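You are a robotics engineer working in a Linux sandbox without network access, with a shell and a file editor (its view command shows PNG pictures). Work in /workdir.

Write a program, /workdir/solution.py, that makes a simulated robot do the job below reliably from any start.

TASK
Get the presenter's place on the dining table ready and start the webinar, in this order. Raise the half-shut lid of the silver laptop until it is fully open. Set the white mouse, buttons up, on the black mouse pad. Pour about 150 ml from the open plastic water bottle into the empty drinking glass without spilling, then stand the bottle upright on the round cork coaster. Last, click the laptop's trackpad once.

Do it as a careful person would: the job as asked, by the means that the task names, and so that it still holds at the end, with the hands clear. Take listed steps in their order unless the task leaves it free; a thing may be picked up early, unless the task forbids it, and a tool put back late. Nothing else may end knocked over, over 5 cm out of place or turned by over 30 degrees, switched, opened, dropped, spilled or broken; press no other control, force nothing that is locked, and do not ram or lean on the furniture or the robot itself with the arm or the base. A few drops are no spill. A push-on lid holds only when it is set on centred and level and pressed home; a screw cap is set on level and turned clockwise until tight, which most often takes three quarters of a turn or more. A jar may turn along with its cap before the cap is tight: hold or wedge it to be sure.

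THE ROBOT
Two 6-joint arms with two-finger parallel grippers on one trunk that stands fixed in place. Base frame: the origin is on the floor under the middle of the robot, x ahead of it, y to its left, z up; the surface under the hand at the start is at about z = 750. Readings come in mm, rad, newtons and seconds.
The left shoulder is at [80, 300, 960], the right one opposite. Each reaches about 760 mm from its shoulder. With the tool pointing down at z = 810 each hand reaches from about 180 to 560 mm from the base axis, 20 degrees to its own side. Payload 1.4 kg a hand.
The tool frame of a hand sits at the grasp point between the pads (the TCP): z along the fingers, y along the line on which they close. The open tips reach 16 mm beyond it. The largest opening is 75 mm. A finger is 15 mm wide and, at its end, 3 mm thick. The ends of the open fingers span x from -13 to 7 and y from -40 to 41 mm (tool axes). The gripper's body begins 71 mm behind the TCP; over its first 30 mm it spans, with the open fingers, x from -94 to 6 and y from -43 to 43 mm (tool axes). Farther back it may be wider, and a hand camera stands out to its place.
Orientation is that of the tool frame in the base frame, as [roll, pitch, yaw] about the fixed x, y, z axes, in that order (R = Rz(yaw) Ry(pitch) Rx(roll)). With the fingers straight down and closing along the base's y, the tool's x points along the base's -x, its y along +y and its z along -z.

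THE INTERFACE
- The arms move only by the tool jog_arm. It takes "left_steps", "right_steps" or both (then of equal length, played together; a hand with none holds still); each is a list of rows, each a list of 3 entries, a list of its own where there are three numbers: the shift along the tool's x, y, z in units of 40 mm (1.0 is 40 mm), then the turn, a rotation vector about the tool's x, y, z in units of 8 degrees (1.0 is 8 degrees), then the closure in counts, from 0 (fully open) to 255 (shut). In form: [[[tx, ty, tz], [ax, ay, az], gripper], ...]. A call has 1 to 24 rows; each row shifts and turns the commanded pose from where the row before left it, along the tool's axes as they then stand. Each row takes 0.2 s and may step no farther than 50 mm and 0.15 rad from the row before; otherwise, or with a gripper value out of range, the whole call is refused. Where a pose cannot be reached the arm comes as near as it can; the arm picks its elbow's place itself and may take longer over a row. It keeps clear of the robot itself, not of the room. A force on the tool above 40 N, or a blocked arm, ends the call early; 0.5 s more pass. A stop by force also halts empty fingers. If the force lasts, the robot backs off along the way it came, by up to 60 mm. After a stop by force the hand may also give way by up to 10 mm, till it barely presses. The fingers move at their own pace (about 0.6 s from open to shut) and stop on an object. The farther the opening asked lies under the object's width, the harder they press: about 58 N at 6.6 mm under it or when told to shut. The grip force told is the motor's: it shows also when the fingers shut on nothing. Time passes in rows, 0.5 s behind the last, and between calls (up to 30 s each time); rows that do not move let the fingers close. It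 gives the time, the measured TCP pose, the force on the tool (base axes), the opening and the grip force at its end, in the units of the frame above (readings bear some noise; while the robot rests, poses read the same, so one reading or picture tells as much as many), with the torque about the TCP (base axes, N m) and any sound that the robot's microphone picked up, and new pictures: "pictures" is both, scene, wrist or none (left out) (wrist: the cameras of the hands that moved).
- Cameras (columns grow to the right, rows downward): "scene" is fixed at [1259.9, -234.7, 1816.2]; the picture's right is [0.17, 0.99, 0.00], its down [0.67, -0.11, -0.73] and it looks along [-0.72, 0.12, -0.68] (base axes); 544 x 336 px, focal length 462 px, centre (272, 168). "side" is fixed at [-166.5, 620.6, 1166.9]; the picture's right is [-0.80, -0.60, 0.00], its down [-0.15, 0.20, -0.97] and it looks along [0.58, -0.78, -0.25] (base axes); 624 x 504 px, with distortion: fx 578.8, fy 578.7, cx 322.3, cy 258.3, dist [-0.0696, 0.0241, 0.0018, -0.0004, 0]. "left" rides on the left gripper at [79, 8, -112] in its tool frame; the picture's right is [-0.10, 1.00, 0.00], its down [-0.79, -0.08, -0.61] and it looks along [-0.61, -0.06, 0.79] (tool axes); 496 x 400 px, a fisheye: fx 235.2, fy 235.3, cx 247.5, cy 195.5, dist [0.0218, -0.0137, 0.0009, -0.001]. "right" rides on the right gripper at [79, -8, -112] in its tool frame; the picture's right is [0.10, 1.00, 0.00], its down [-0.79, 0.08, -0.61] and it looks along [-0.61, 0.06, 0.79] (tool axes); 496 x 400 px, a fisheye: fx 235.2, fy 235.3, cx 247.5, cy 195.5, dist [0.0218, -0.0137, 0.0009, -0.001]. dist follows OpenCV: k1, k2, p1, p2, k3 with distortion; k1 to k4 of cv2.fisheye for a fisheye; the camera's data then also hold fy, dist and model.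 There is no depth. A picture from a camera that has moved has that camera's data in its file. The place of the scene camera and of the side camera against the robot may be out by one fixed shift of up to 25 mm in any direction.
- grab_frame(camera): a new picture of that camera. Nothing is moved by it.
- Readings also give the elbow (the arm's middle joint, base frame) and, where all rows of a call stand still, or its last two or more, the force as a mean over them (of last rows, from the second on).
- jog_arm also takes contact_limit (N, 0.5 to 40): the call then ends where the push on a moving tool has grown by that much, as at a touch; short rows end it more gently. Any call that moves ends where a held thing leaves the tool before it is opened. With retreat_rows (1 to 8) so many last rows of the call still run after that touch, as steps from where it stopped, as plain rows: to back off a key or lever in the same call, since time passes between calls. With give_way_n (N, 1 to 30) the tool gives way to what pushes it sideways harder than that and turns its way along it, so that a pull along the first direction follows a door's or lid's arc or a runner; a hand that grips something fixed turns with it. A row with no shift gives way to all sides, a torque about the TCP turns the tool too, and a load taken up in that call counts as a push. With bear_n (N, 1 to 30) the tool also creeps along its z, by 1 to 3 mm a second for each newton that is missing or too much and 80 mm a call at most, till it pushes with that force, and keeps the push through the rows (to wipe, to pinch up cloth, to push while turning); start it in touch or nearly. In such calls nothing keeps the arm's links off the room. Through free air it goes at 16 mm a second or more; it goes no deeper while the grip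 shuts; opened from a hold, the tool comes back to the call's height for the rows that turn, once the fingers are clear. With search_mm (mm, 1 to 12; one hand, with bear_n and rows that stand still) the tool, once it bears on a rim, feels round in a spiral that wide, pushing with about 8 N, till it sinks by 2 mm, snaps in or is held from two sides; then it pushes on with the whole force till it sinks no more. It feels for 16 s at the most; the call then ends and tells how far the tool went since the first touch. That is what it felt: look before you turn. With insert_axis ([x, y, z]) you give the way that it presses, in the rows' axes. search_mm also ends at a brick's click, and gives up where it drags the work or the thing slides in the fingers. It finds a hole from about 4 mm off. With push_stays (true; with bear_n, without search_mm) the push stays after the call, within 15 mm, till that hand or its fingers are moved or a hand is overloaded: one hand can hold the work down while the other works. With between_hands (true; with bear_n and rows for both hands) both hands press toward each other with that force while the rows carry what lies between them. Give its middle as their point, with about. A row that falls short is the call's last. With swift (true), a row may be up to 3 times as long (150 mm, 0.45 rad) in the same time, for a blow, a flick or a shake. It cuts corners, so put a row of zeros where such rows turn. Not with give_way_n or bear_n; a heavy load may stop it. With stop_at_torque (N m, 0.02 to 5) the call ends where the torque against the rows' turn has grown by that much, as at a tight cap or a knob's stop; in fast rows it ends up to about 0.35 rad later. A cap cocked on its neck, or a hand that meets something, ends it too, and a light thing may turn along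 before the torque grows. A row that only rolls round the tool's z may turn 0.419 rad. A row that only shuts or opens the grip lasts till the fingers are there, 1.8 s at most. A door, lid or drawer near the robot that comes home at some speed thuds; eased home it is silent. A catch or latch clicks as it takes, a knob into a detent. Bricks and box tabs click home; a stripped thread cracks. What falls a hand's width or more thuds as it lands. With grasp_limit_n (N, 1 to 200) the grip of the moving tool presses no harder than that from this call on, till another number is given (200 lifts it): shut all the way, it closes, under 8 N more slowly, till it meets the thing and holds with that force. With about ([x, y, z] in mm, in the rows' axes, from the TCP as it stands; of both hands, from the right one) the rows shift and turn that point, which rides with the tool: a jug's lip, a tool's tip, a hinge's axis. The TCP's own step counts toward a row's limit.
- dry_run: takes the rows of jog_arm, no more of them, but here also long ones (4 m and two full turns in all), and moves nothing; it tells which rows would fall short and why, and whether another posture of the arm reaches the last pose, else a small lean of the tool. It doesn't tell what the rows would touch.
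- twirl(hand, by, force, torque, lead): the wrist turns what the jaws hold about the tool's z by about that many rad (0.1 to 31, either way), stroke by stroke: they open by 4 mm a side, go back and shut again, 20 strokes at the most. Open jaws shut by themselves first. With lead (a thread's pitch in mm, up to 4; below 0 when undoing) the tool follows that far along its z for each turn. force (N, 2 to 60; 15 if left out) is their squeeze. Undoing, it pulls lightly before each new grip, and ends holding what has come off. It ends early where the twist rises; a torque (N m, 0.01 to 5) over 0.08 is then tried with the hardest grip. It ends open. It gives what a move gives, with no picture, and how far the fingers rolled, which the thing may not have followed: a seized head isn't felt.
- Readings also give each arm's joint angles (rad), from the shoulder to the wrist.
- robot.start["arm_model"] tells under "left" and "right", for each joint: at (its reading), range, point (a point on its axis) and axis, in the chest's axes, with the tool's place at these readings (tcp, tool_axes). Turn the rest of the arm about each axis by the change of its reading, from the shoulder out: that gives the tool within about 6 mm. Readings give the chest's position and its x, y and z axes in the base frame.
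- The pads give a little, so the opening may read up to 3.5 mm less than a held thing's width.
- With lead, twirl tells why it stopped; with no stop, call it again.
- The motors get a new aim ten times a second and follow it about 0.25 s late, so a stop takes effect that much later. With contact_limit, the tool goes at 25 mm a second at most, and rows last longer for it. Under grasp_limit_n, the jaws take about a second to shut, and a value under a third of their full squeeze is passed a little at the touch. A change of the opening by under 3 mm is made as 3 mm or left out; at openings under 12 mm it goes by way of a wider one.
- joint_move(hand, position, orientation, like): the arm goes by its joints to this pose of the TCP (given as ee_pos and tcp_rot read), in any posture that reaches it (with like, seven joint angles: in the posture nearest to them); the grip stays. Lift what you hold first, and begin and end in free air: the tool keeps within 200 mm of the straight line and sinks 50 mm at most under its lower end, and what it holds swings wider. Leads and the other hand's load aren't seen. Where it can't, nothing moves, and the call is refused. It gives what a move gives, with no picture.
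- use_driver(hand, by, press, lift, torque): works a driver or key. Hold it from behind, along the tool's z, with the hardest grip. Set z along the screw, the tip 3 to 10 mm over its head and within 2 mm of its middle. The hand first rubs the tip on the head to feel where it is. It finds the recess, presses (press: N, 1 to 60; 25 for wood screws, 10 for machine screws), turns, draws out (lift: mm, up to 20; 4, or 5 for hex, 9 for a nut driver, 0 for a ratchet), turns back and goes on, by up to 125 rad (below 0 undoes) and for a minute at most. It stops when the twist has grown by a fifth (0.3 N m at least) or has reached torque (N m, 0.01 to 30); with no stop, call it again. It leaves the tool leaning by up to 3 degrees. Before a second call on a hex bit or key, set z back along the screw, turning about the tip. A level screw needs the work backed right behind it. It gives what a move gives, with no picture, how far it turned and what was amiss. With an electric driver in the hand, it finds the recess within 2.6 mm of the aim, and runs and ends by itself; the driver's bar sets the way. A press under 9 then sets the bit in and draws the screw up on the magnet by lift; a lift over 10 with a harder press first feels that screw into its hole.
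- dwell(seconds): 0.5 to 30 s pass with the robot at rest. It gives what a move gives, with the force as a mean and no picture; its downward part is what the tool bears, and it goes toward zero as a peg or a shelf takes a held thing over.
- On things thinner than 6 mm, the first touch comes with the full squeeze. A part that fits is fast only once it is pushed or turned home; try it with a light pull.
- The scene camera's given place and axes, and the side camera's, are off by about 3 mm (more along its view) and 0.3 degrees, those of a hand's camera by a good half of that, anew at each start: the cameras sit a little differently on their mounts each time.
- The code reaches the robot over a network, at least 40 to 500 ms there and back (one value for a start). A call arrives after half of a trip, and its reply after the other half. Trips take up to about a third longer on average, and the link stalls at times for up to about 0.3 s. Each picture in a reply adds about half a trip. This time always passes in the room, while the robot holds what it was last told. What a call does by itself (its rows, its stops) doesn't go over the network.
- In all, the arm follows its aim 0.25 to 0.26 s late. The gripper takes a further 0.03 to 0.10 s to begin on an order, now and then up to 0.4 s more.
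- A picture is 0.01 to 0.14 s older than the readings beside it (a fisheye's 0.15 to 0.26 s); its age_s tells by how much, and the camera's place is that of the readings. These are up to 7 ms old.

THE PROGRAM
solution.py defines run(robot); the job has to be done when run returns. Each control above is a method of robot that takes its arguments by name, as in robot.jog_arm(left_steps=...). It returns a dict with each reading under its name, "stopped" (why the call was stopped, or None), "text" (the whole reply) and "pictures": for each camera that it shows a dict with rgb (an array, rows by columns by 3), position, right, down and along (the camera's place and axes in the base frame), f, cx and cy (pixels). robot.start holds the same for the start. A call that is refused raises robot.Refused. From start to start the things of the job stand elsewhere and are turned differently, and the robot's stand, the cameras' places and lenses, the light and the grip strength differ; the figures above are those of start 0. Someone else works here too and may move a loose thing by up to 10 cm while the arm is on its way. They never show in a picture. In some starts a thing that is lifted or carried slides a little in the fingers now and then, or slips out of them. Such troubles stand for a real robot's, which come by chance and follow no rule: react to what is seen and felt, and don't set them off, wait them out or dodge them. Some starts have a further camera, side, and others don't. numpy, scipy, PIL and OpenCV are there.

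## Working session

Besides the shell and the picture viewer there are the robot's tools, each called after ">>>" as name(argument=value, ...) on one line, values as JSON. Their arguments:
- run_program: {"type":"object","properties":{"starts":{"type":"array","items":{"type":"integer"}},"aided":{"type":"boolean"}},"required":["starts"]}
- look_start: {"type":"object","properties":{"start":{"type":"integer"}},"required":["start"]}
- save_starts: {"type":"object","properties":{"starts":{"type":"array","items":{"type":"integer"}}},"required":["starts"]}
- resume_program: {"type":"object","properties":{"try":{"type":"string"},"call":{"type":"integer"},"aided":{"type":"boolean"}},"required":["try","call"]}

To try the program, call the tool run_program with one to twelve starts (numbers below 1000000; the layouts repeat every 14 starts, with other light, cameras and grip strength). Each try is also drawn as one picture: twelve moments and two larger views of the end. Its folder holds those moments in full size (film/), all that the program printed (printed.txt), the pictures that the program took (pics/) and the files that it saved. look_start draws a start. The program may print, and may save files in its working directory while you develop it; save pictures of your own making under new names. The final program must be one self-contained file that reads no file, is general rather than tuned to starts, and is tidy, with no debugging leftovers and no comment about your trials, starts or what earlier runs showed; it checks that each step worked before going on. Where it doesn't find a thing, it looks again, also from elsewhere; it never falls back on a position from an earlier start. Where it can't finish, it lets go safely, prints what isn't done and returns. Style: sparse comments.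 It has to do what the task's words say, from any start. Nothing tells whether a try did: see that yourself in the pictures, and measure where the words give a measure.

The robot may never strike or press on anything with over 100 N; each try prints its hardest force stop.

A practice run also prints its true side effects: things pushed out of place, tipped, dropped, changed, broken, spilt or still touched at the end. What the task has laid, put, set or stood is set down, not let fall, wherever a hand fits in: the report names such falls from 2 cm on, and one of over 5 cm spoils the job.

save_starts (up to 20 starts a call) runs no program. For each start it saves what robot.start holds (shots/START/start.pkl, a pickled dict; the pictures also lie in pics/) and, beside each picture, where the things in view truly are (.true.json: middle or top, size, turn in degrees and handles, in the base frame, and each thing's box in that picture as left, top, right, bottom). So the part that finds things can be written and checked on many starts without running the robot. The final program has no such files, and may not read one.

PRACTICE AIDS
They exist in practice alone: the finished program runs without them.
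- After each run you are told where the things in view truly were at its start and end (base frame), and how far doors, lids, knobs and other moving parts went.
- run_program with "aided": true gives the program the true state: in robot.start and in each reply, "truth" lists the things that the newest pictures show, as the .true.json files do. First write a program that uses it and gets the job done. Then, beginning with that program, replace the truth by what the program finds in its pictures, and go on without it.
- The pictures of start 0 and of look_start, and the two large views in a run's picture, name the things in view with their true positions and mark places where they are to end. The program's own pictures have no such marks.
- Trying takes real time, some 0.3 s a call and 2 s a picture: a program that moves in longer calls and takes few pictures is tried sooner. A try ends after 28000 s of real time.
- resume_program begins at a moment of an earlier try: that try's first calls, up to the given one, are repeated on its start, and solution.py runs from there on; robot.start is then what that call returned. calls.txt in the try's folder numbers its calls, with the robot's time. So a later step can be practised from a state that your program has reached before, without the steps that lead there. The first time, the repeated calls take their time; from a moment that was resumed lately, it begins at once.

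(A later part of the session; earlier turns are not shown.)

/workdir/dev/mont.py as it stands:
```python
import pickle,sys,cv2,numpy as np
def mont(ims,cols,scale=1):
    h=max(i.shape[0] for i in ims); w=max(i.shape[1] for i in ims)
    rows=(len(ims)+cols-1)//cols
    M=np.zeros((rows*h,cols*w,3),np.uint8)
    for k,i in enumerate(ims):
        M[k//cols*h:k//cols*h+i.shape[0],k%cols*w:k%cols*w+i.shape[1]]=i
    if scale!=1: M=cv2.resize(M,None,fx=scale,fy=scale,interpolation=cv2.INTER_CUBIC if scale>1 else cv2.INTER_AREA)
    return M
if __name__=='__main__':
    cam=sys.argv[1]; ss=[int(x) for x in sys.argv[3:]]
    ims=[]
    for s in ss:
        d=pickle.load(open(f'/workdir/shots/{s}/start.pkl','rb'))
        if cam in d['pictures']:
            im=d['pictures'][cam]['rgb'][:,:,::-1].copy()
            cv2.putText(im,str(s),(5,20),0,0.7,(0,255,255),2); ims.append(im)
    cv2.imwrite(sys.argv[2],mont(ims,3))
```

```bash
cd /workdir; cat src/plan.py src/see.py
```

```text
def bottle_pose(grip, foot, heading):
    """The tool's pose that stands the held bottle upright on foot."""
    R = tool_axes(heading, grip[0])
    return foot - R @ bottle_grip(*grip)[0], R


def pour_poses(grip, glass, toward, spin, tilts):
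    """The tool's poses that hold the lip over the glass while the bottle leans by tilts."""
    tilts = np.atleast_1d(tilts)
    ahead = rot(2, toward)[:, 0]
    lean = rot(2, toward) @ rot(1, tilts) @ rot(2, -toward)
    back = np.interp(tilts, np.radians([0, 30, 55]), [85, 45, 12])
    height = np.maximum(np.interp(tilts, np.radians([30, 60, 85]), [55, 30, 24]) + GLASS_TOP,
                        28 + BOTTLE_TOP * np.cos(tilts) + 21 * np.sin(tilts))
    lip = np.r_[glass[:2], TABLE] - back[:, None] * ahead + height[:, None] * UP
    p, R = bottle_pose(grip, -BOTTLE_TOP * UP - LIP_R * ahead, toward + spin)
    return lip + lean @ p, lean @ R


def rate(world, hand, poses, **options):
    """How comfortably a run of poses fits: by the clearance in mm and the distance to the joints' limits."""
    Q, margin = ik(hand, *poses)
    if margin.min() < 0.04 or (len(Q) > 1 and np.abs(np.diff(Q, axis=0)).max() > 0.6):
        return -100.0
    room = world.clearance(hand, Q, **options).min()
    return min(room, 25, 120 * margin.min()) + 0.05 * min(room, 60) + 5 * min(margin.min(), 0.5)


def approach_poses(pose, lift):
    p, R = pose
    way = 85 * unit(-R[:, 2] + lift * UP) if lift < 2 else 120 * UP - 15 * R[:, 2]
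    return p + np.linspace(1, 0, 6)[:, None] * way, np.repeat(R[None], 6, 0)


def rank_stands(world, hand, grip, foot, skip):
    """Headings and ways of approach for an open hand round a bottle that stands at foot, best first."""
    out = foot - arm_base(hand)
    found = []
    for turn, lift in itertools.product(np.radians(np.arange(-100, 101, 10)), (0, 0.6, 2)):
        heading = np.arctan2(out[1], out[0]) + turn
        poses = approach_poses(bottle_pose(grip, foot, heading), lift)
        found.append((rate(world, hand, poses, skip=skip, gap=75, held=np.zeros((0, 4))) - abs(turn) - 1.5 * lift, heading, lift))
    return sorted(found, reverse=True)


def rank_pours(world, hand, grip):
    tilts = np.radians(np.arange(0, 111, 10))
    found = []
    for toward, side, skew in itertools.product(np.radians(np.arange(0, 360, 15)), (-1, 1), np.radians([-60, -45, -30, -15, 0, 15, 30])):
        spin = side * (np.pi / 2 + skew)
        poses = pour_poses(grip, world.at["glass"], toward, spin, tilts)
        score = rate(world, hand, poses, skip=("bottle",), gap=62, held=bottle_balls(grip), slack={"glass": 12})
        found.append((score - 8 * abs(skew), toward, spin))
    return sorted(found, reverse=True)


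def fork_poses(laptop, fork, angles, back=0.0):
    """The tool's poses with a corner of the lid between the parted fingers."""
    end, slant, flip = fork
    inward, across = -np.array([end * np.cos(slant), np.sin(slant), 0]), flip * UP
    at = np.array([end * (LAPTOP_WIDTH / 2 - 28), LAPTOP_DEPTH - 28, 6]) - np.multiply.outer(back, inward)
    axes = laptop.lid_axes(np.atleast_1d(angles))
    p = laptop.hinge + (axes @ at[..., None])[..., 0]
    return p, np.broadcast_to(axes @ np.stack([np.cross(across, inward), across, inward], -1), (len(p), 3, 3))


def rank_forks(world, hand):
    laptop, way, found = world.laptop, np.linspace(0, 110, 5), []
    for fork in itertools.product((-1, 1), np.radians(np.arange(-15, 91, 15)), (-1, 1)):
        stages = [fork_poses(laptop, fork, np.linspace(laptop.angle, LID_OPEN + 0.2, 10)),
                  fork_poses(laptop, fork, laptop.angle, way), fork_poses(laptop, fork, LID_OPEN, way)]
        found.append((min(rate(world, hand, poses, skip=("lid",), gap=FORK_GAP) for poses in stages) - 2 * abs(fork[1] - 0.3), fork))
    return sorted(found, reverse=True)


def mouse_pose(place, hold):
    """Fingers across a mouse that lies at place (x, y, z, heading); hold: end, lean along and across, shift along."""
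    end, lean, cant, shift = hold
    turn = rot(2, place[3] + end)
    return place[:3] + turn @ [shift, 0, MOUSE_GRIP_Z + 25 * abs(cant)], turn @ rot(0, cant) @ tool_axes(0, np.pi / 2 - lean)


def from_above(pose, height=100.0):
    way = unit(UP - pose[1][:, 2])
    return pose[0] + np.linspace(height, 0, 5)[:, None] * way, np.repeat(pose[1][None], 5, 0)


def rate_mouse(world, hand, place, hold):
    return rate(world, hand, from_above(mouse_pose(place, hold)), skip=("mouse",), gap=70, slack={"table": 25})


def rank_mouse_puts(world, hand, goal, hold, roll):
    places = [np.r_[goal, heading] for heading in np.radians(np.arange(0, 360, 15))]
    scores = [rate_mouse(world, hand, place, hold) - 0.5 * abs(ik(hand, *mouse_pose(place, hold))[0][5] - roll) for place in places]
    return sorted(zip(scores, places), key=lambda f: -f[0])


def rank_mouse_holds(world, hand, goal):
    picks = []
    for hold in itertools.product((0, np.pi), np.radians(np.arange(-27, 46, 9)), np.radians([0, -8, 8]), (0, -12, 12, -24, 24)):
        picks.append((rate_mouse(world, hand, world.at["mouse"], hold) - 6 * abs(hold[1]) - 35 * abs(hold[2]) - 0.17 * abs(hold[3]), hold))
    found = []
    for score, hold in sorted(picks, reverse=True)[:8]:
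        put = rank_mouse_puts(world, hand, goal, hold, ik(hand, *mouse_pose(world.at["mouse"], hold))[0][5])[0][0]
        found.append((min(score, put + 10) + 0.05 * put, hold))
    return sorted(found, reverse=True)


def press_poses(spot, axes, heights):
    """The tool's poses that put the lowest corner of the shut fingertips over the spot."""
    corners = np.array([[x, y, 15.5] for x in (-5, 7) for y in (-3, 3)]) @ axes.T
    low = corners[corners[:, 2] < corners[:, 2].min() + 1].mean(0)
    return spot - low + np.multiply.outer(heights, UP), np.repeat(axes[None], len(heights), 0)


def rank_presses(world, hand):
    laptop, found = world.laptop, []
    for off in (0, -15, -30, 15, 30):
        spot = laptop.hinge + TRACKPAD_AT * laptop.front + off * laptop.along + (LAPTOP_TOP - HINGE_Z) * UP
        out = spot - arm_base(hand)
        for turn, pitch, roll in itertools.product(np.radians([-20, 0, 20]), np.radians(np.arange(30, 91, 6)), np.radians([0, -90, 90, -45, 45])):
            axes = tool_axes(np.arctan2(out[1], out[0]) + turn, pitch, roll)
            poses = press_poses(spot, axes, np.array([70, 35, 0, -15]))
            if ik(hand, *poses)[1].min() > 0.04:
                heel = world.spheres(hand, ik(hand, *poses)[0][2:3], 0)
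                room = min((laptop.base()(heel[0][0]) - heel[1])[np.linalg.norm(heel[0][0] - spot, axis=1) > 32].min(), 15)
                score = rate(world, hand, poses, skip=("laptop", "table"), gap=0)
                found.append((score + 1.5 * room + 4 * pitch - 0.15 * abs(off) - 3 * abs(turn) - abs(roll), spot, axes))
    return sorted(found, key=lambda f: -f[0])
def edge_map(view, blur):
    """For each pixel: the doubled direction of its edge, and the direction in which it gets brighter."""
    if blur not in view.edges:
        image = cv2.GaussianBlur(np.log(view.rgb.astype(np.float32) + 25), (0, 0), 0.6)
        gx, gy = cv2.Scharr(image, -1, 1, 0) / 32, cv2.Scharr(image, -1, 0, 1) / 32
        xx, yy, xy = (gx * gx).sum(-1), (gy * gy).sum(-1), (gx * gy).sum(-1)
        free = cv2.erode(view.free, np.ones((5, 5), np.uint8), borderValue=0)
        scale = 2 * cv2.GaussianBlur(xx + yy, (0, 0), 2 + blur) + 2 * np.median((xx + yy)[free > 0]) + 1e-9
        doubled = cv2.GaussianBlur(np.dstack([yy - xx, -2 * xy]), (0, 0), blur) / scale[..., None]
        rise = cv2.GaussianBlur(np.dstack([gx.mean(-1), gy.mean(-1)]), (0, 0), blur) * (2.5 * blur + 1)
        rise /= np.sqrt((rise ** 2).sum(-1, keepdims=True) + 0.25)
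        view.edges[blur] = (np.dstack([doubled, rise]) * free[..., None]).astype(np.float32)
    return view.edges[blur]


def outline_scores(view, outline, blur):
    """How well edges lie along an outline: points, tangents (anticlockwise), and how much brighter the inside is."""
    points, tangents, brighter = outline
    uv = view.project(points)
    dx, dy = np.moveaxis(unit(view.project(points + tangents) - uv), -1, 0)
    e = np.moveaxis(lookup(edge_map(view, blur), uv), -1, 0)
    return e[0] * (dx * dx - dy * dy) + e[1] * 2 * dx * dy + brighter * (e[2] * dy - e[3] * dx)


def outline_score(view, outline, blur):
    return outline_scores(view, outline, blur).mean(-1)


def joined(*parts):
    return (np.concatenate([p[0] for p in parts], 1), np.concatenate([p[1] for p in parts], 1),
            np.concatenate([np.full(p[0].shape[1], p[2]) for p in parts]))


def level_unit(angle):
    return np.stack([np.cos(angle), np.sin(angle), 0 * angle], -1)


def ring(eye, foot, z, radius, count, span=(-np.pi, np.pi), brighter=0.0):
    """Part of a level circle over each foot; angle 0 faces the eye."""
    to = eye - foot
    out = level_unit(np.arctan2(to[:, 1:2], to[:, :1]) + span[0] + (np.arange(count) + 0.5) / count * (span[1] - span[0]))
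    return foot[:, None] + z * UP + radius * out, np.cross(UP, out), brighter


def flanks(eye, foot, z, profile):
    """Both sides of an upright round body's silhouette."""
    to, radius = eye - foot, np.interp(z, *profile)
    slope = np.interp(z + 0.5, *profile) - np.interp(z - 0.5, *profile)
    half = np.arccos(np.clip((radius + slope * (to[:, 2:] - z)) / np.hypot(to[:, :1], to[:, 1:2]), -1, 1))
    out = level_unit(np.arctan2(to[:, 1:2], to[:, :1]) + np.hstack([half, -half]))
    z, radius, slope = (np.tile(a, 2)[:, None] for a in (z, radius, slope))
    return foot[:, None] + z * UP + radius * out, UP + slope * out, 0.0


def glass_outline(eye, S):
    foot = S[:, :3]
    return joined(ring(eye, foot, GLASS_TOP, GLASS_R - 0.5, 28), ring(eye, foot, 2, GLASS_FOOT_R - 1, 8, (-1.5, 1.5)),
                  flanks(eye, foot, np.linspace(10, 102, 9), ([0, GLASS_TOP], [GLASS_FOOT_R, GLASS_R])))


def bottle_outline(eye, S):
    foot, front = S[:, :3], (-1.2, 1.2)
    return joined(flanks(eye, foot, np.r_[10:140:16, 152, 164, 176, 204], (BOTTLE_Z, BOTTLE_R)),
                  ring(eye, foot, 78, 32, 8, front, 0.5), ring(eye, foot, 113, 32, 6, front), ring(eye, foot, 2, 29, 5, front),
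                  ring(eye, foot, 197, 15, 6, (-1.8, 1.8)), ring(eye, foot, BOTTLE_TOP, 12.5, 8))


def coaster_outline(eye, S):
    return joined(ring(eye, S[:, :3], COASTER_TOP, COASTER_R, 14, (np.pi / 2, 3 * np.pi / 2), 1),
                  ring(eye, S[:, :3], 2, COASTER_R, 14, (-np.pi / 2, np.pi / 2), 1))


def pad_outline(eye, S):
    t = np.linspace(0, 2 * np.pi, 49)
    egg = np.stack([PAD_HALF[0] * np.cos(t), PAD_HALF[1] * np.sin(t) * (1 - 0.17 * np.cos(t)), 0 * t + PAD_TOP - 1], -1)
    t = np.linspace(1.7, 2 * np.pi - 1.7, 11)
    rest = np.stack([84 + 36 * np.cos(t), 56 * np.sin(t), 0 * t + PAD_TOP + 2], -1)
    turn = np.swapaxes(rot(2, S[:, 3]), 1, 2)
    return joined(*[(S[:, None, :3] + (c[1:] + c[:-1]) / 2 @ turn, unit(np.diff(c, axis=0)) @ turn, b) for c, b in ((egg, -0.7), (rest, 0))])


def mouse_outline(eye, S):
    """The silhouette of a rounded box."""
    half, turn, power = np.r_[MOUSE_SIZE[:2] / 2, 10.5], rot(2, S[:, 3]), 1.365
    middle = S[:, :3] + 7.5 * UP
    sight = unit((eye - middle)[:, None] @ turn)
    around = level_unit((np.arange(28) + 0.5) * np.pi / 14)
    normal = around * np.abs(around) ** 1.3 / half ** 1.5
    normal = unit(normal - (normal * sight).sum(-1, keepdims=True) * sight)
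    reach = np.abs(half * normal)
    rim = half * np.sign(normal) * (reach / np.linalg.norm(reach, power, -1, True)) ** (power - 1)
    back = np.swapaxes(turn, 1, 2)
    return middle[:, None] + rim @ back, np.cross(sight, normal) @ back, 1.0


def laptop_outline(eye, S):
    hinge = np.c_[S[:, :2], np.full(len(S), TABLE + HINGE_Z)][:, None]
    parts, s = [], np.linspace(0.06, 0.94, 10)[:, None]
    lid, base = (np.swapaxes(rot(2, S[:, 2]) @ rot(0, angle), 1, 2) for angle in (S[:, 3], 0 * S[:, 3]))
    for turn, half, near, far, height, edges in ((lid, LAPTOP_WIDTH / 2, -9, LAPTOP_DEPTH, 8, 4), (base, LAPTOP_WIDTH / 2, 0, LAPTOP_DEPTH, -1, 3),
                                                 (base, 139, 22, 131, 3, 3)):
        corners = np.array([[half, near, height], [half, far, height], [-half, far, height], [-half, near, height]])
        for a, b in zip(corners[:edges], np.roll(corners, -1, 0)):
            parts.append((hinge + (a + s * (b - a)) @ turn, np.tile(unit(b - a), (len(s), 1)) @ turn, 0.0))
    return joined(*parts)


OUTLINE = {"glass": glass_outline, "bottle": bottle_outline, "coaster": coaster_outline,
           "pad": pad_outline, "mouse": mouse_outline, "laptop": laptop_outline}
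FREEDOM = {"glass": [1, 1, 0], "bottle": [1, 1, 0], "coaster": [1, 1, 0],
           "pad": [1, 1, 0, 0.015], "mouse": [1, 1, 0, 0.03], "laptop": [1, 1, 0.006, 0.008]}


def support(views, name, states, blur):
    """Each view's score for each state of the thing."""
    states = np.atleast_2d(states)
    return np.array([np.concatenate([outline_score(view, OUTLINE[name](view.pos, states[k:k + 4000]), blur)
                                     for k in range(0, len(states), 4000)]) for view in views])


def climb(score, state, spread, blurs=(2, 1.2, 0.7)):
    """Random search that narrows in on the best state; gives it and its score."""
    rng = np.random.default_rng(0)
    for blur in np.repeat(blurs, 3):
        S = state + spread * rng.normal(0, 1, (25 * np.count_nonzero(spread), len(state)))
        top = S[np.argsort(-score(S, blur))[:len(S) // 7]]
        state, spread = top.mean(0), 0.35 * spread + 0.65 * top.std(0)
    return state, score(state[None], blurs[-1])[0]


def refine(views, name, state, reach=5.0):
    return climb(lambda S, blur: support(views, name, S, blur).sum(0), state, reach * np.array(FREEDOM[name]))


def peaks(states, scores, count, apart):
    found, scores = [], scores.copy()
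    for _ in range(count):
        found.append(states[scores.argmax()])
        scores[np.linalg.norm(states[:, :2] - found[-1][:2], axis=1) < apart] = -np.inf
    return found


def search(views, name, places):
    """The thing's likeliest states among the places, best first, each with its score."""
    S = places
    if name == "pad":
        round_end = sum(outline_score(view, ring(view.pos, places, PAD_TOP, 92, 36, brighter=-0.7), 2) for view in views)
        turns = np.radians(np.arange(0, 360, 10))
        S = np.vstack([np.c_[p + 35 * level_unit(turns), turns] for p in peaks(places, round_end, 12, 12)])
    elif name == "mouse":
        S = np.vstack([np.c_[places[::3], np.full(len(places[::3]), a)] for a in np.radians(np.arange(0, 180, 30))])
    seeds = peaks(S, support(views, name, S, 2).sum(0), 4, 25)
    return sorted((refine(views, name, seed) for seed in seeds), key=lambda f: -f[1])


def bare_table(views, places, z=0.0):
    """Whether views see the dark table top through each place."""
    votes = seeing = 0
    for view in views:
        coarse = GRID[::6, ::6].reshape(-1, 3)
        below = view.sample(view.grey, coarse)[view.sample(view.free, coarse, True) > 0]
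        if len(below) > 100:
            free = view.sample(view.free, places + z * UP, True) > 0
            votes = votes + (free & (view.sample(view.grey, places + z * UP) < 1.9 * np.percentile(below, 25) + 5))
            seeing = seeing + free
    return votes > 0.3 * seeing


def search_laptop(views, angle):
    """Starts from bright patches of the laptop's size that have table around them."""
    step = 4
    places = GRID[::step, ::step]
    bare = bare_table(views, places, 10).astype(np.float32)
    offsets = np.stack(np.meshgrid(*[np.arange(-32, 33) * step * CELL] * 2, 0, indexing="ij"), -1)[:, :, 0]
    states, scores = [], []
    for yaw in np.radians(np.arange(0, 180, 6)):
        out = (np.abs(offsets @ rot(2, yaw))[..., :2] - [LAPTOP_WIDTH / 2, LAPTOP_DEPTH / 2]).max(-1)
        inside, around = out < -6, (out > 6) & (out < 32)
        scores.append(cv2.filter2D(bare, -1, around / around.sum() - 2 * inside / inside.sum(), borderType=cv2.BORDER_CONSTANT).ravel())
        states.append(np.c_[places.reshape(-1, 3)[:, :2], np.full(bare.size, yaw)])
    found = []
    for x, y, yaw in peaks(np.vstack(states), np.hstack(scores), 3, 60):
        for turn in (yaw, yaw + np.pi):
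            hinge = np.array([x, y]) - LAPTOP_DEPTH / 2 * rot(2, turn)[:2, 1]
            state, _ = climb(lambda S, blur: support(views, "laptop", S, blur).sum(0), np.r_[hinge, turn, angle],
                             np.array([14, 14, 0.07, 0.2]), (5, 3.5, 2))
            found.append(refine(views, "laptop", state))
    return sorted(found, key=lambda f: -f[1])


def wheel_contrast(views, mouse):
    """How clearly a dark wheel shows on the mouse's far and near end."""
    u, w = np.meshgrid(np.arange(18.0, 42), np.arange(-12.0, 13), indexing="ij")
    found = np.zeros(2)
    for view, (k, end) in itertools.product(views, enumerate((1, -1))):
        top = mouse[:3] + np.stack([end * u, w, 29 - 0.27 * u], -1) @ rot(2, mouse[3]).T
        if view.sample(view.free, top, True).all():
            grey = np.log(ndimage.uniform_filter1d(view.sample(view.grey, top), 9, 0) + 5)
            found[k] = max(found[k], (np.minimum(grey[:, :-10], grey[:, 10:]) - grey[:, 5:-5]).max())
    return found


def fit_grip(views, pose, grip):
    """The held bottle's pitch, height and depth in the hand, and how well they fit."""
    def score(S, blur):
        foot, axis = (np.array(part) @ pose[1].T for part in zip(*(bottle_grip(*s) for s in S)))
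        axes, total = frame(axis, pose[1][:, 1])[..., [1, 2, 0]], 0
        for view in views:
            eye = np.einsum("ni,nij->nj", view.pos - pose[0] - foot, axes)
            points, tangents, brighter = bottle_outline(eye, 0 * eye)
            back = np.swapaxes(axes, 1, 2)
            total = total + outline_score(view, ((pose[0] + foot)[:, None] + points @ back, tangents @ back, brighter), blur)
        return total - 0.01 * (((S - grip) / [0.1, 10, 8]) ** 2).sum(1)
    return climb(score, np.array(grip), np.array([0.08, 9, 5]), (3, 2, 1.2, 0.7))


def surface_scores(view, empty, glass):
    """For each of LEVELS: how much a water surface shows there that the picture of the empty glass lacks."""
    out = ring(view.pos, glass[None], 0, 1, 48)[0] - glass
    points = glass + LEVELS[:, None, None] * UP + inner_radius(LEVELS)[:, None, None] * out
    tangents = np.cross(UP, out)
    now, before = (outline_scores(v, (points, tangents, 0), 1.2) for v in (view, empty))
    gain = now - np.maximum(before, 0)
    near, far = gain[:, 15:33].mean(1), np.roll(gain, 24, 1)[:, 15:33].mean(1)
    return near + far + np.minimum(near, far)


def screen_picture(view, laptop):
    u, w = np.meshgrid(np.arange(-150.0, 150, 3), np.arange(50.0, 220, 3))
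    points = laptop.hinge + np.stack([u, w, 0 * u + 3], -1) @ laptop.lid_axes().T
    return view.sample(cv2.GaussianBlur(view.rgb, (0, 0), 1.5), points).astype(float), view.sample(view.free, points, True) > 0
```

```bash
cd /workdir; cat src/watch.py; echo ------; cat exp/common.py; echo -----; cat exp/e8.py
```

```text
PARKED = [-0.1, -0.5, 1.92, 1.25, 0, 0]
SURVEY = [[0, -0.25, 1.75, 1.3, 0, 0], [0.45, -0.2, 1.7, 1.35, -0.25, -0.5], [0.75, 0.2, 1.25, 1.35, -0.2, 0.7],
          [0.1, 0.25, 1.25, 1.35, 0.3, -0.9], [-0.15, 0.1, 1.45, 1.25, 0.2, 0.6]]
SURE = {"laptop": 0.5, "bottle": 0.5, "glass": 0.48, "mouse": 1.25, "coaster": 1.0, "pad": 0.6}


def mirrored(hand, q):
    return np.array(q, float) * [SIDE[hand], 1, 1, 1, SIDE[hand], SIDE[hand]]


class Watch:
    """Finds the things, and keeps an eye on them while the arms move."""

    def __init__(self, world):
        self.world, self.rig, self.at = world, world.rig, world.at
        self.fixed = [name for name in self.rig.slack if name not in SIDE]
        self.places = None

    def survey(self):
        rig = self.rig
        views = [rig.wrap(name, pic) for name, pic in rig.robot.start["pictures"].items() if name in SIDE]
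        for hand in SIDE:
            rig.anchor(hand)
            p, R = rig.pose(hand)
            self.glide(hand, straight(hand, (p, R), (p + [-15, 0, 100], tool_axes(0, 1.45)))[0])
            for q in SURVEY + [PARKED]:
                self.glide(hand, [rig.joints(hand), mirrored(hand, q)])
                views.append(rig.snap(hand))
        views += [rig.snap(name) for name in self.fixed]
        if not rig.cal.survey(views):
            raise Trouble("the table top was not made out")
        rig.slack.update((name, view.slack) for name, view in zip(self.fixed[::-1], views[::-1]))
        grid = GRID[::4, ::4]
        on_table = cv2.blur(bare_table(views, grid).astype(np.float32), (21, 21)) > 0.25
        in_reach = np.min([np.linalg.norm(grid - arm_base(hand), axis=-1) for hand in SIDE], 0) < 850
        self.places = grid[on_table & in_reach & (grid[..., 0] > 170)]
        for name in [name for name in SURE if not self.find(views, name)]:
            self.seek(name)

    def candidates(self, views, name, near=None):
        if name == "laptop":
            return search_laptop(views, np.radians(50) if near is None else near[3])
        places = self.places if near is None else self.places[np.linalg.norm(self.places[:, :2] - near[:2], axis=1) < 135]
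        if name == "glass" and "bottle" in self.at:
            places = places[np.linalg.norm(places - self.at["bottle"], axis=1) > 55]
        return search(views, name, places)

    def find(self, views, name):
        state, score = self.candidates(views, name)[0]
        if score > SURE[name] * np.sqrt(len(views)):
            self.at[name] = state
            return True
        return False

    def seek(self, name):
        """Looks for a thing from several places high above the table."""
        world, last, views = self.world, self.at.pop(name, None), []
        unsure = box([600, 0, TABLE], np.eye(3), [430, 700, 230]) if last is None else cylinder(last, 120, TABLE + 200)
        for turn in (0, 0.9, -0.9, 0.4):
            for hand in SIDE:
                spot = world.rng.choice(self.places) if last is None else np.r_[last[:2], TABLE]
                toward = arm_base(hand) - spot
                if not len(world.held[hand]):
                    choices = world.vantages(hand, spot + [[0, 0, 0], [0, 0, 100]], 400, 1.0, (np.arctan2(toward[1], toward[0]) + turn, 0.4), extra=[unsure])
                    if self.visit(hand, choices, watchful=False, extra=[unsure]):
                        views.append(self.rig.look(hand))
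                        self.visit(hand, [mirrored(hand, PARKED)], watchful=False, extra=[unsure])
            if views and self.find(views + [self.rig.look(camera) for camera in self.fixed], name):
                return
        raise Trouble(f"the {name} was not found")

    def check(self, *needed):
        """Takes new pictures and brings the places up to date; the needed things have to show in them."""
        views = [self.rig.look(name) for name in self.rig.slack]
        moved = False
        for name in [name for name in SURE if name in self.at]:
            old, sure = self.at[name], SURE[name] * np.sqrt(len(views))
            start = old
            if name == "laptop" and name in needed:
                angles = np.c_[np.tile(old[:3], (60, 1)), np.radians(np.linspace(15, 133, 60))]
                start = angles[support(views, name, angles, 2).sum(0).argmax()]
            state, score = refine(views, name, start, 3)
            if score < 1.3 * sure:
                other, better = self.candidates(views, name, old)[0]
                if better > max(sure, 1.3 * score):
                    state, score = other, better
            if score > (0.55 if name in needed else 1) * sure:
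                shift = np.linalg.norm(state[:2] - old[:2])
                if name in needed or shift > 10:
                    self.at[name] = state
                    moved |= shift > 10
            elif name in needed:
                self.seek(name)
                moved = True
        if moved:
            raise Again("something was moved")
        return dict(zip(self.rig.slack, views))

    def glide(self, hand, path, speed=170.0, **options):
        stopped = self.rig.glide(hand, path, speed, **options)
        if stopped:
            raise Again(stopped)

    def follow(self, hand, path, speed=170.0, watchful=True, **options):
        """Near the glass and the bottle, which others may shift, it goes bit by bit and looks in between."""
        path, first = densify(path), 0
        centres, radii = self.world.spheres(hand, path)
        tall = [(distance(centres) - radii).min(1) for name, distance in self.world.things().items() if name in ("glass", "bottle")]
        room = np.min(tall + [np.full(len(path), 200.0)], 0)
        way = np.r_[0, np.cumsum(np.linalg.norm(np.diff(centres[:, 8:], axis=0), axis=-1).mean(1))]
        for k in range(len(path) if watchful else 0):
            if room[k] < 90 and way[k] - way[first] > 80 and way[-1] - way[k] > 35 and room[k:].min() < room[k] - 5:
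                self.glide(hand, path[first:k + 1], speed, **options)
                self.check()
                first = k
        self.glide(hand, path[first:], speed, **options)

    def visit(self, hand, choices, watchful=True, **options):
        """Takes the hand to the first of these joint angles to which there is a clear way."""
        self.rig.anchor(hand)
        for q in choices[:6]:
            path = self.world.route(hand, q, **options)
            if path is not None:
                self.rig.slack[hand] = np.zeros(6)
                self.follow(hand, path, watchful=watchful)
                return True
        return False

    def travel(self, hand, q, **options):
        if not self.visit(hand, [q], **options):
            raise Again(f"no clear way for the {hand} hand")

    def park(self, hand):
        if np.abs(self.rig.joints(hand) - mirrored(hand, PARKED)).max() > 0.12:
            self.travel(hand, mirrored(hand, PARKED), skip=("beyond",))
------

np.set_printoptions(precision=2,suppress=True,linewidth=200)
SURVEY=np.array([[0,-0.25,1.75,1.3,0,0],[0.45,-0.2,1.7,1.35,-0.25,-0.5],[0.75,0.2,1.25,1.35,-0.2,0.7],[0.1,0.25,1.25,1.35,0.3,-0.9],[-0.15,0.1,1.45,1.25,0.2,0.6]])
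def mirror(h,q): return np.array(q)*[SIDE[h],1,1,1,SIDE[h],SIDE[h]]
def do_survey(g):
    V=[g.wrap(n,p) for n,p in g.robot.start['pictures'].items()]
    for h in SIDE:
        g.anchor(h); p,R=g.pose(h); g.glide(h,straight(h,(p,R),(p+[-15,0,100],tool_axes(0,1.45)))[0])
        for q in SURVEY:
            g.glide(h,[g.joints(h),mirror(h,q)]); V.append(g.snap(h))
        g.glide(h,[g.joints(h),mirror(h,[-0.3,-0.5,1.95,1.2,0,0])])
    V.append(g.snap('scene'))
    g.cal.survey(V); print([v.matched for v in V])
    return V
def known(robot):
    T={}
    for _,_,r in robot.log:
        tr=r.get('truth') or []
        for t in (tr if isinstance(tr,list) else tr.get('things',[])): T[t['name']]=t
    return T
def from_truth(W):
    T=known(W.rig.robot);t=T['laptop lid']
    W.laptop=Laptop(t['pivot'][0],t['pivot'][1],np.arctan2(t['axis'][1],t['axis'][0]),np.radians(t['now']))
    c=lambda n:np.r_[T[n]['centre'][:2],750.]
    W.bottle,W.glass,W.coaster,W.pad=c('water bottle'),c('drinking glass'),c('cork coaster'),c('mouse pad')
    W.mouse=np.r_[c('computer mouse'),np.radians(T['computer mouse']['yaw']+90)]
    L=W.laptop;W.clutter=[(L.hinge+311*L.along-84*L.front,120,1150)]
    return T
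def mark(g,*a): len(g.robot.log)>len(getattr(g.robot,"old",[])) and print(len(g.robot.log)-1,*a)
-----
def park(W,h): W.travel(h,mirror(h,[-0.3,-0.5,1.95,1.2,0,0]))
def run(robot):
    g=Rig(robot); do_survey(g); W=World(g); T=from_truth(W); h='left'; L=W.laptop
    sc,fork=rank_forks(W,h)[0]
    P,R=fork_poses(L,fork,L.angle,np.linspace(110,0,6));Q=ik(h,P,R)[0]
    W.travel(h,Q[0]); g.fingers(h,FORK_GAP); g.settle(h,P[0],R[0]); v=g.look(h); mark(g,'pre',v.matched)
    g.glide(h,[g.joints(h)]+list(Q[1:]),70,keep_trim=True); g.settle(h,P[-1],R[-1]); g.look(h)
    def state():
        p,R=g.pose(h);d=p-L.hinge;lag=g.told(h)[0]-g.aim[h][0];a=np.arctan2(d[2],d@L.front);n=L.lid_axes(a)[:,2]
        g.robot.grab_frame(camera='scene');t=known(robot)['laptop lid']
        return 'tcp %.1f r %.0f lag %.1f F %.1f lid %.1f'%(np.degrees(a),np.hypot(d[2],d@L.front),lag@n,np.array(g.read['left_contact_force'])@n,t['now']),t['pivot'],t['axis']
    print(*state());a0=np.degrees(L.angle)
    for a in (60,80,100,106,109,112,115,118):
        g.glide(h,[g.joints(h)]+list(ik(h,*fork_poses(L,fork,np.radians(np.linspace(a0,a,5)[1:])))[0]),60,0.3,keep_trim=True);a0=a
        print(a,*state(),g.read['stopped'],[l for l in g.read['text'].split('\n') if 'ound' in l or 'icro' in l])
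    g.glide(h,[g.joints(h)]+list(ik(h,*fork_poses(L,fork,np.radians([112,106])))[0]),40,0.3,keep_trim=True);print(*state())
    P,R=fork_poses(L,fork,np.radians(106),np.linspace(0,110,6))
    g.glide(h,[g.joints(h)]+list(ik(h,P,R)[0][1:]),70,keep_trim=True);g.fingers(h,75);g.look(h);print(*state())
    from_truth(W)
    c=W.mouse[:3];W.visit(h,W.vantages(h,np.array([c,c+[0,0,27]]),200,1.1,seen=('mouse',)));g.look(h);from_truth(W)
    goal=W.pad+rot(2,np.radians(T['mouse pad']['yaw']))@[-7,-14,3]
    sc,hold=rank_mouse_holds(W,h,goal)[0];print(sc,hold)
    P,R=from_above(mouse_pose(W.mouse,hold));Q=ik(h,P,R)[0]
    W.travel(h,Q[0]);g.settle(h,P[0],R[0]);g.look(h);t=known(robot)['computer mouse'];print(t['centre'],t['yaw'])
    if np.linalg.norm(np.array(t['centre'][:2])-W.mouse[:2])>3: print('moved');return
    g.fingers(h,70)
    g.glide(h,[g.joints(h)]+list(Q[1:4]),60,keep_trim=True);g.settle(h,P[3],R[3])
    g.glide(h,[g.joints(h),Q[4]],30,keep_trim=True);print('err',g.settle(h,P[4],R[4]))
    print('gap',g.fingers(h,0,grasp_limit_n=20));g.jog(h,[],3);print(g.gap(h),g.read['left_grasp_force']);g.look(h)
    g.load[h]=0.09;g.glide(h,[g.joints(h)]+list(Q[3::-1]),70,keep_trim=True);g.look(h);t=known(robot)['computer mouse'];print(g.gap(h),t['centre'],t['yaw'],t['tilt'],g.weigh(h))
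    p,Rm=mouse_pose(W.mouse,hold);W.held[h]=np.array([np.r_[Rm.T@(W.mouse[:3]+rot(2,W.mouse[3])@[x,0,14]-p),30] for x in(-24,0,24)]);W.mouse=None
    sc,place=rank_mouse_puts(W,h,goal,hold,g.joints(h)[5])[0]
    P,R=from_above(mouse_pose(place,hold));Q=ik(h,P,R)[0]
    W.travel(h,Q[0]);g.settle(h,P[0],R[0]);g.look(h)
    g.glide(h,[g.joints(h)]+list(Q[1:4]),60,keep_trim=True);g.settle(h,P[3],R[3])
    for dz in (10,4,0,-4,-8):
        g.glide(h,[g.joints(h),ik(h,P[4]+dz*UP,R[4])[0]],25,keep_trim=True,rest=2);print(dz,round(g.pose(h)[0][2]-P[4][2],1),g.read['left_contact_force'][2],end='; ')
    g.glide(h,[g.joints(h),ik(h,P[4]-3*UP,R[4])[0]],25,keep_trim=True);g.load[h]=0;g.fingers(h,72);W.held[h]=np.zeros((0,4))
    g.glide(h,[g.joints(h)]+list(Q[3::-1]),70);g.fingers(h,75);g.look(h);t=known(robot)['computer mouse'];print(t['centre'],t['yaw'],t['tilt'],t['foot_top_z'],place)
    W.mouse=place;L=W.laptop
    W.visit(h,W.vantages(h,np.array([L.hinge+187*L.front,L.hinge+100*L.front]),300,0.9,seen=('laptop',)));g.look(h)
    sc,spot,ax=rank_presses(W,h)[0];P,R=press_poses(spot,ax,np.array([70,35,10.]));Q=ik(h,P,R)[0]
    g.fingers(h,0,grasp_limit_n=20);W.travel(h,Q[0]);g.settle(h,P[0],R[0]);g.look(h)
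    g.glide(h,[g.joints(h)]+list(Q[1:]),50,keep_trim=True);g.settle(h,P[2],R[2])
    for dz in (5,0,-4,-8,-12,-16,-20):
        p,_=press_poses(spot,ax,np.array([dz]));aim=g.aim[h]
        g.jog(h,[(aim[0]-(5 if dz>=0 else 4)*UP,aim[1])],2,pictures='wrist');t=known(robot).get('trackpad',{})
        print(dz,round(g.pose(h)[0][2]-p[0][2]+dz,1),g.read['left_contact_force'][2],t.get('now'),[l for l in g.read['text'].split('\n') if 'ound' in l or 'icro' in l],end='; ')
    g.glide(h,[g.joints(h),Q[1],Q[0]],70);print(g.read['text'][-400:]);g.fingers(h,75);park(W,h)
```

```bash
cd /workdir; cat exp/e6.py; echo ----; cat dev/lib.py; echo ----; cat dev/replay.py; echo; cat dev/show.py
```

```text
def run(robot):
    g=Rig(robot); do_survey(g); W=World(g); T=from_truth(W)
    print(T['water bottle'],T['drinking glass'])
    h,o='right','left'
    for name,c,top in(('glass',W.glass,110),('bottle',W.bottle,213)):
        pts=np.array([c,c+[0,0,top/2],c+[0,0,top]])
        W.visit(h,W.vantages(h,pts,200 if name=='glass' else 260,0.3,seen=(name,))); v=g.look(h); mark(g,name,v.matched)
    grip=bottle_grip(np.radians(18),105,14)
    sc,heading,lift=rank_stands(W,h,grip,W.bottle,('bottle',))[0]
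    P,R=approach_poses(bottle_pose(grip,W.bottle,heading),lift);Q=ik(h,P,R)[0]
    W.travel(h,Q[0]); g.settle(h,P[0],R[0]); v=g.look(h); mark(g,'pre',sc,heading,lift,v.matched,np.degrees(v.slack))
    g.glide(h,[g.joints(h)]+list(Q[1:4]),60,keep_trim=True); g.settle(h,P[3],R[3]); g.look(h)
    g.glide(h,[g.joints(h)]+list(Q[4:]),40,keep_trim=True); print(g.settle(h,P[-1],R[-1])); g.look(h)
    print('gap',g.fingers(h,0,grasp_limit_n=35),g.read['right_grasp_force']); g.jog(h,[],3); print(g.gap(h),g.read['right_grasp_force'],g.read['right_contact_force']); g.look(h)
    print(known(robot)['water bottle'])
    g.load[h]=0.4; p,R=g.pose(h)
    g.glide(h,straight(h,(p,R),(p+[0,0,60],R))[0],50); v=g.look(h); mark(g,'lifted',g.pose(h)[0]-p,g.read['right_contact_force'],v.matched,np.degrees(v.slack))
    print(known(robot)['water bottle'])
    W.held[h]=bottle_balls(grip); W.bottle=None
    sc,toward,spin=rank_pours(W,h,grip)[0]; print(sc,np.degrees([toward,spin]))
    Q=ik(h,*pour_poses(grip,W.glass,toward,spin,np.radians(np.arange(0,111,10))))[0]
    c=W.glass;pts=np.array([c,c+[0,0,55],c+[0,0,110],c+[0,0,150]])
    V=W.vantages(o,pts,210,0.3,seen=('glass',),extra=[W.other_arm(o,Q)]); print(len(V),W.visit(o,V)); v=g.look(o); mark(g,'obs',v.matched,v.pos-c)
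    g.glide(h,[g.joints(h),Q[0]],100,0.4); g.look(o); g.look(h)
    for t0,t1 in((0,30),(30,50),(50,55),(55,60)):
        g.glide(h,[g.joints(h)]+list(ik(h,*pour_poses(grip,W.glass,toward,spin,np.radians(np.linspace(t0,t1,5)[1:])))[0]),100,0.3); g.look(o); v=g.look(h)
        mark(g,t1,known(robot)['water bottle'],g.read['right_contact_force'],v.matched,np.degrees(v.slack))

    gl=W.glass+[8,-3,0]
    for t in range(60,100,2):
        P,R=pour_poses(grip,gl,toward,spin,np.radians(t));g.glide(h,[g.joints(h),ik(h,P[0],R[0])[0]],60,0.15,keep_trim=True)
        e=g.settle(h,P[0],R[0],2.5,2); r=robot.dwell(seconds=1.0);g.look(o)
        T=known(robot);mark(g,t,round(e,1),T['water bottle']['tilt'],r['time_s'],r['right_mean force'],r['right_wrist_torque'],[l for l in r['text'].split('\n') if 'ound' in l or 'icro' in l],{k:v for k,v in T['drinking glass'].items() if k not in('name','centre','size','yaw','tilt','foot_top_z')})
        if t==92: break
    for k in range(3): r=robot.dwell(seconds=2.0);g.look(o)
    g.glide(h,[g.joints(h)]+list(ik(h,*pour_poses(grip,gl,toward,spin,np.radians(np.linspace(92,60,5)[1:])))[0]),100,0.3,keep_trim=True); g.look(o)
    g.glide(h,[g.joints(h)]+list(ik(h,*pour_poses(grip,gl,toward,spin,np.radians(np.linspace(60,0,5)[1:])))[0]),100,0.3,keep_trim=True); g.look(o)
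    for dist,el,az in((200,0.3,None),(200,0.6,None),(200,0.9,None),(200,0.5,(0.6,0.3)),(300,0.1,None)):
        W.visit(o,W.vantages(o,pts[:3],dist,el,az,seen=('glass',))); v=g.look(o); mark(g,v.pos-gl,v.matched)
    g.look('scene');g.look('side')
REPLAY=('006_start4',113)
----
import sys,pickle,json,glob,os,time
for f in open('/workdir/src/ORDER').read().split():
    if os.path.exists(f'/workdir/src/{f}.py'): exec(compile(open(f'/workdir/src/{f}.py').read(),f'/workdir/src/{f}.py','exec'))
np.set_printoptions(precision=3,suppress=True,linewidth=200)
sys.path.insert(0,'/workdir/dev')
from summ import truth
from mont import mont
def load(s): return pickle.load(open(f'/workdir/shots/{s}/start.pkl','rb'))
def draw(im,v,P,col=(0,255,0),sc=1,closed=False,dots=False):
    uv=(v.project(P)+0.5)*sc-0.5
    if dots:
        for p in uv.reshape(-1,2): cv2.circle(im,tuple(int(x) for x in np.round(p)),1,col,-1)
    else: cv2.polylines(im,[np.round(uv*16).astype(np.int32)],closed,col,1,cv2.LINE_AA,4)
def circ(c,r,z,n=48):
    a=np.linspace(0,2*np.pi,n); return np.stack([c[0]+r*np.cos(a),c[1]+r*np.sin(a),np.full(n,z)],-1)
def draw_truth(im,v,T,sc=1):
    if 'cork coaster' in T: draw(im,v,circ(T['cork coaster']['centre'],50,756),sc=sc)
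    if 'water bottle' in T:
        c=T['water bottle']['centre']
        for r,z in((32,755),(14,963)): draw(im,v,circ(c,r,z),sc=sc)
    if 'drinking glass' in T:
        c=T['drinking glass']['centre']
        for r,z in((28,750),(35.5,860)): draw(im,v,circ(c,r,z),sc=sc)
    if 'computer mouse' in T:
        t=T['computer mouse'];R=rot(2,np.radians(t['yaw']));draw(im,v,np.array([[-29,-51,0],[29,-51,0],[29,51,0],[-29,51,0]])@R.T+t['centre'],sc=sc,closed=True)
    if 'laptop lid' in T:
        t=T['laptop lid'];a=unit(t['axis']);n=np.cross(UP,a);an=np.radians(t['now']);e=n*np.cos(an)+UP*np.sin(an);p=np.array(t['pivot'])
        def rect(e,p):
            c=[p-176*a,p+176*a,p+176*a+243*e,p-176*a+243*e,p-176*a]
            return np.concatenate([np.linspace(c[i],c[i+1],20) for i in range(4)])
        draw(im,v,rect(e,p),sc=sc);draw(im,v,rect(n,p+[0,0,3]),sc=sc)
def load_views(run):
    log=pickle.load(open(f'/workdir/runs/{run}/log.pkl','rb'));V=[];last=None
    for n,(name,k,r) in enumerate(log):
        if 'left_joint angles' in r: last=r
        for c,p in r.get('pictures',{}).items():
            if c in SIDE:
                v=View(p,c,from_reading(c,last[c+'_joint angles']),0.45 if last[c+'_grasp_force']>5 and c=='right' and last[c+'_finger_gap']>40 else 0.,last[c+'_finger_gap'])
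            else: v=View(p)
            v.name=c;v.truth=r.get('truth');v.reading=last;v.call=n
            V.append(v)
    return V
def bgr(v,sc=1,gamma=1):
    im=v.rgb[:,:,::-1].copy()
    if gamma!=1: im=(255*(im/255.)**gamma).astype(np.uint8)
    return cv2.resize(im,None,fx=sc,fy=sc,interpolation=cv2.INTER_CUBIC) if sc!=1 else im
class FakeRobot:
    def __init__(s,n): s.start=load(n)
def laptop_from(t):
    return Laptop(t['pivot'][0],t['pivot'][1],np.arctan2(t['axis'][1],t['axis'][0]),np.radians(t['now']))
def fake_world(s,after=True):
    g=Rig(FakeRobot(s));W=World(g);T=truth(s)
    W.laptop=laptop_from(T['laptop lid']);c=lambda n:np.r_[T[n]['centre'][:2],750.]
    W.bottle,W.glass,W.coaster,W.pad=c('water bottle'),c('drinking glass'),c('cork coaster'),c('mouse pad')
    W.mouse=np.r_[c('computer mouse'),np.radians(T['computer mouse']['yaw']+90)]
    L=W.laptop;c=L.hinge+311*L.along-84*L.front;W.clutter=[(c,120,1150)]
    if after: W.laptop=Laptop(*L.state[:3],LID_OPEN);W.mouse[:2]=W.pad[:2]
    for h in SIDE:
        q=np.array([-0.3*SIDE[h],-0.5,1.95,1.2,0,0]);p,R=fk(h,q);g.read=dict(g.read);g.read[h+'_joint angles']=to_reading(h,q);g.read[h+'_ee_pos']=p;g.read[h+'_tcp_rot']=Rotation.from_matrix(R).as_euler('xyz')
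    return W
----
# replays a run offline through the current solution.py; usage: exec then replay(run)
exec(open('/workdir/dev/lib.py').read())
class Replay:
    class Refused(Exception): pass
    def __init__(s,run):
        s.old=pickle.load(open(f'/workdir/runs/{run}/log.pkl','rb'));s.start=s.old[0][2];s.log=[s.old[0]];s.notes=[]
    def __getattr__(s,name):
        def call(**k):
            s.log.append(s.old[len(s.log)]);assert s.log[-1][0]==name,(len(s.log),name);return s.log[-1][2]
        return call
def aims(run):
    log=pickle.load(open(f'/workdir/runs/{run}/log.pkl','rb'));r=log[0][2];out=[]
    told=lambda r,h:(np.array(r[h+'_ee_pos']),Rotation.from_euler('xyz',r[h+'_tcp_rot']).as_matrix())
    A={h:told(r,h) for h in SIDE}
    for n,(name,k,r) in enumerate(log):
        if name=='joint_move': A[k['hand']]=(np.array(k['position']),Rotation.from_euler('xyz',k['orientation']).as_matrix())
        if name!='jog_arm':continue
        for h in SIDE:
            if h+'_steps' in k:
                p,R=A[h]
                for t,w,_ in k[h+'_steps']: p=p+R@np.array(t)*40;R=R@expm(np.array(w)*np.radians(8))
                A[h]=(p,R) if not r['stopped'] else told(r,h)
                out.append((n,h,(p,R),told(r,h),r,k))
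    return out
def tr(r): return {t['name']:t for t in (r.get('truth') or [])}
def homes(V): return {v.hand:v.q for v in V[:4] if v.hand}
def calibrated(run,nsurvey=15):
    V=load_views(run);cal=Calibration(homes(V));cal.survey(V[:nsurvey] if V[3].name=='side' else V[:nsurvey-1]);n=nsurvey if V[3].name=='side' else nsurvey-1
    for v in V[n:]: cal.register(v)
    return V,cal
RUNS=sorted([os.path.basename(p) for p in glob.glob('/workdir/runs/00[89]_start*')],key=lambda r:int(r.split('start')[1]))
def cached(run):
    f=f'/workdir/cache/{run}.pkl'
    if not os.path.exists(f):
        V,cal=calibrated(run)
        try: notes=dict((c,n) for n,c in pickle.load(open(f'/workdir/runs/{run}/notes.pkl','rb')))
        except Exception: notes={}
        T={}
        for v in V:
            v.note=notes.get(v.call);T=dict(T,**{t['name']:t for t in v.truth or []});v.T=T;v.reading={k:x for k,x in v.reading.items() if k not in('pictures','truth')}
        pickle.dump(([dict(v.__dict__,grey=None) for v in V],cal.x,cal.grain,cal.known),open(f,'wb'))
    D,x,grain,known=pickle.load(open(f,'rb'));V=[]
    for d in D:
        v=View.__new__(View);v.__dict__.update(d);v.edges={};v.grey=v.rgb.astype(np.float32).mean(-1);V.append(v)
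    cal=Calibration(homes(V));cal.x[:]=x;cal.grain,cal.known=grain,known
    return V,cal
def upright(v,c,size=(150,170),px=0.5,gamma=0.7):
    c=np.array(c,float);d=unit(c-v.pos);r=unit(np.cross(d,UP));u=np.cross(r,d)
    a,b=np.meshgrid(np.arange(-size[0]/2,size[0]/2,px),np.arange(size[1]/2,-size[1]/2,-px))
    uv=v.project(c+a[...,None]*r+b[...,None]*u).astype(np.float32)
    return cv2.remap(bgr(v,1,gamma),uv,None,cv2.INTER_CUBIC)
def label(im,s): cv2.putText(im,str(s),(3,14),0,0.45,(0,255,255),1);return im

NAMES={'glass':'drinking glass','bottle':'water bottle','coaster':'cork coaster','pad':'mouse pad','mouse':'computer mouse','laptop':'laptop lid'}
def true_state(T,name):
    t=T[NAMES[name]]
    if name=='laptop': return laptop_from(t).state
    s=np.r_[t['centre'][:2],750.]
    return np.r_[s,np.radians(t['yaw']+(90 if name=='mouse' else 60))] if name in('mouse','pad') else s
def err(name,s,T):
    d=s-true_state(T,name)
    if name=='laptop': d[2]=(d[2]+np.pi)%(2*np.pi)-np.pi;d[2:]=np.degrees(d[2:]);return d.round(1).tolist()
    if len(d)==4: m=np.pi if name=='mouse' else 2*np.pi;d[3]=np.degrees((d[3]+m/2)%m-m/2)
    return np.delete(d,2).round(1).tolist()

# usage: show.py run out cols scale calls...
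exec(open('/workdir/dev/lib.py').read())
run,out,cols,sc=sys.argv[1],sys.argv[2],int(sys.argv[3]),float(sys.argv[4]);calls=[int(x) for x in sys.argv[5:]]
V=load_views(run)
if not calls: print([(v.call,v.name[0]) for v in V]);sys.exit()
ims=[]
for c in calls:
    for v in V:
        if v.call==c:
            im=bgr(v,1,0.75);cv2.putText(im,f'{v.call}{v.name[0]}',(5,20),0,0.6,(0,255,255),2);ims.append(im)
cv2.imwrite(f'/workdir/view/{out}.png',mont(ims,cols,sc))
```

View /workdir/start0/pics/000_scene.png

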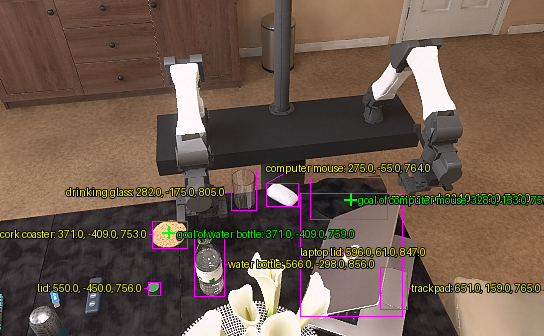

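```bash
cd /workdir; export OMP_NUM_THREADS=1 OPENBLAS_NUM_THREADS=1; cat runs/007_start4/printed.txt | cut -c1-260 | head -60; ls view | tail -30; cat dev/lay.py; ls runs
```

```text
[95, 63, 47, 66, 43, 36, 58, 45, 21, 81, 71, 73, 49, 71, 96]
{'name': 'water bottle', 'centre': [532.0, -190.0, 856.0], 'size': [64.0, 64.0, 213.0], 'yaw': 126.0, 'tilt': 0, 'foot_top_z': [750.0, 963.0]} {'name': 'drinking glass', 'centre': [340.0, -179.0, 805.0], 'size': [72.0, 70.0, 110.0], 'yaw': 161.0, 'tilt': 0, 'f
2.0033740024638576
gap 62.3 35.3
62.3 35.0 [-0.3, -1.7, 0.8]
{'name': 'water bottle', 'centre': [528.0, -182.0, 857.0], 'size': [64.0, 64.0, 213.0], 'yaw': 133.0, 'tilt': 1, 'foot_top_z': [750.0, 964.0]}
{'name': 'water bottle', 'centre': [512.0, -184.0, 879.0], 'size': [64.0, 64.0, 213.0], 'yaw': 132.0, 'tilt': 7, 'foot_top_z': [768.0, 990.0]}
18.28672129716765 [105. -45.]
45 True
118 88 4.8 87 188.7 [0.87, 0.21, -2.13] [0.07, 0.11, -0.03] [] {}
121 90 1.5 88 192.7 [0.9, -0.89, -2.38] [0.07, 0.06, 0.06] [] {}
124 92 1.3 91 196.5 [-1.03, -1.69, -3.33] [0.1, 0.05, 0.04] [] {}
136 [-131.79  171.01  102.03] 16
138 [-131.32  126.85  202.1 ] 46
140 [-66.13 138.66 220.38] 53
142 [127.9  142.67 177.08] 26
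144 [-123.72  276.21   81.56] 11
a.png
b.png
exec(open('/workdir/dev/lib.py').read())
for s in range(14):
    T=truth(s);c=lambda n:tuple(int(v) for v in T[n]['centre'][:2]) if n in T else None
    print(s,'hinge',T['laptop lid']['pivot'][:2],'mouse',c('computer mouse'),T['computer mouse']['yaw'],'pad',c('mouse pad'),'bot',c('water bottle'),'gl',c('drinking glass'),'co',c('cork coaster'),'cap',c('lid'),'side' in load(s)['pictures'])
002_start0
003_start3
003_start6
004_start9
005_start4
006_start4
007_start4
008_start14
008_start15
008_start16
008_start17
008_start19
008_start20
008_start21
009_start18
009_start22
009_start23
009_start24
009_start25
009_start26
009_start27
010_start0
010_start9
011_start0
012_start1
```

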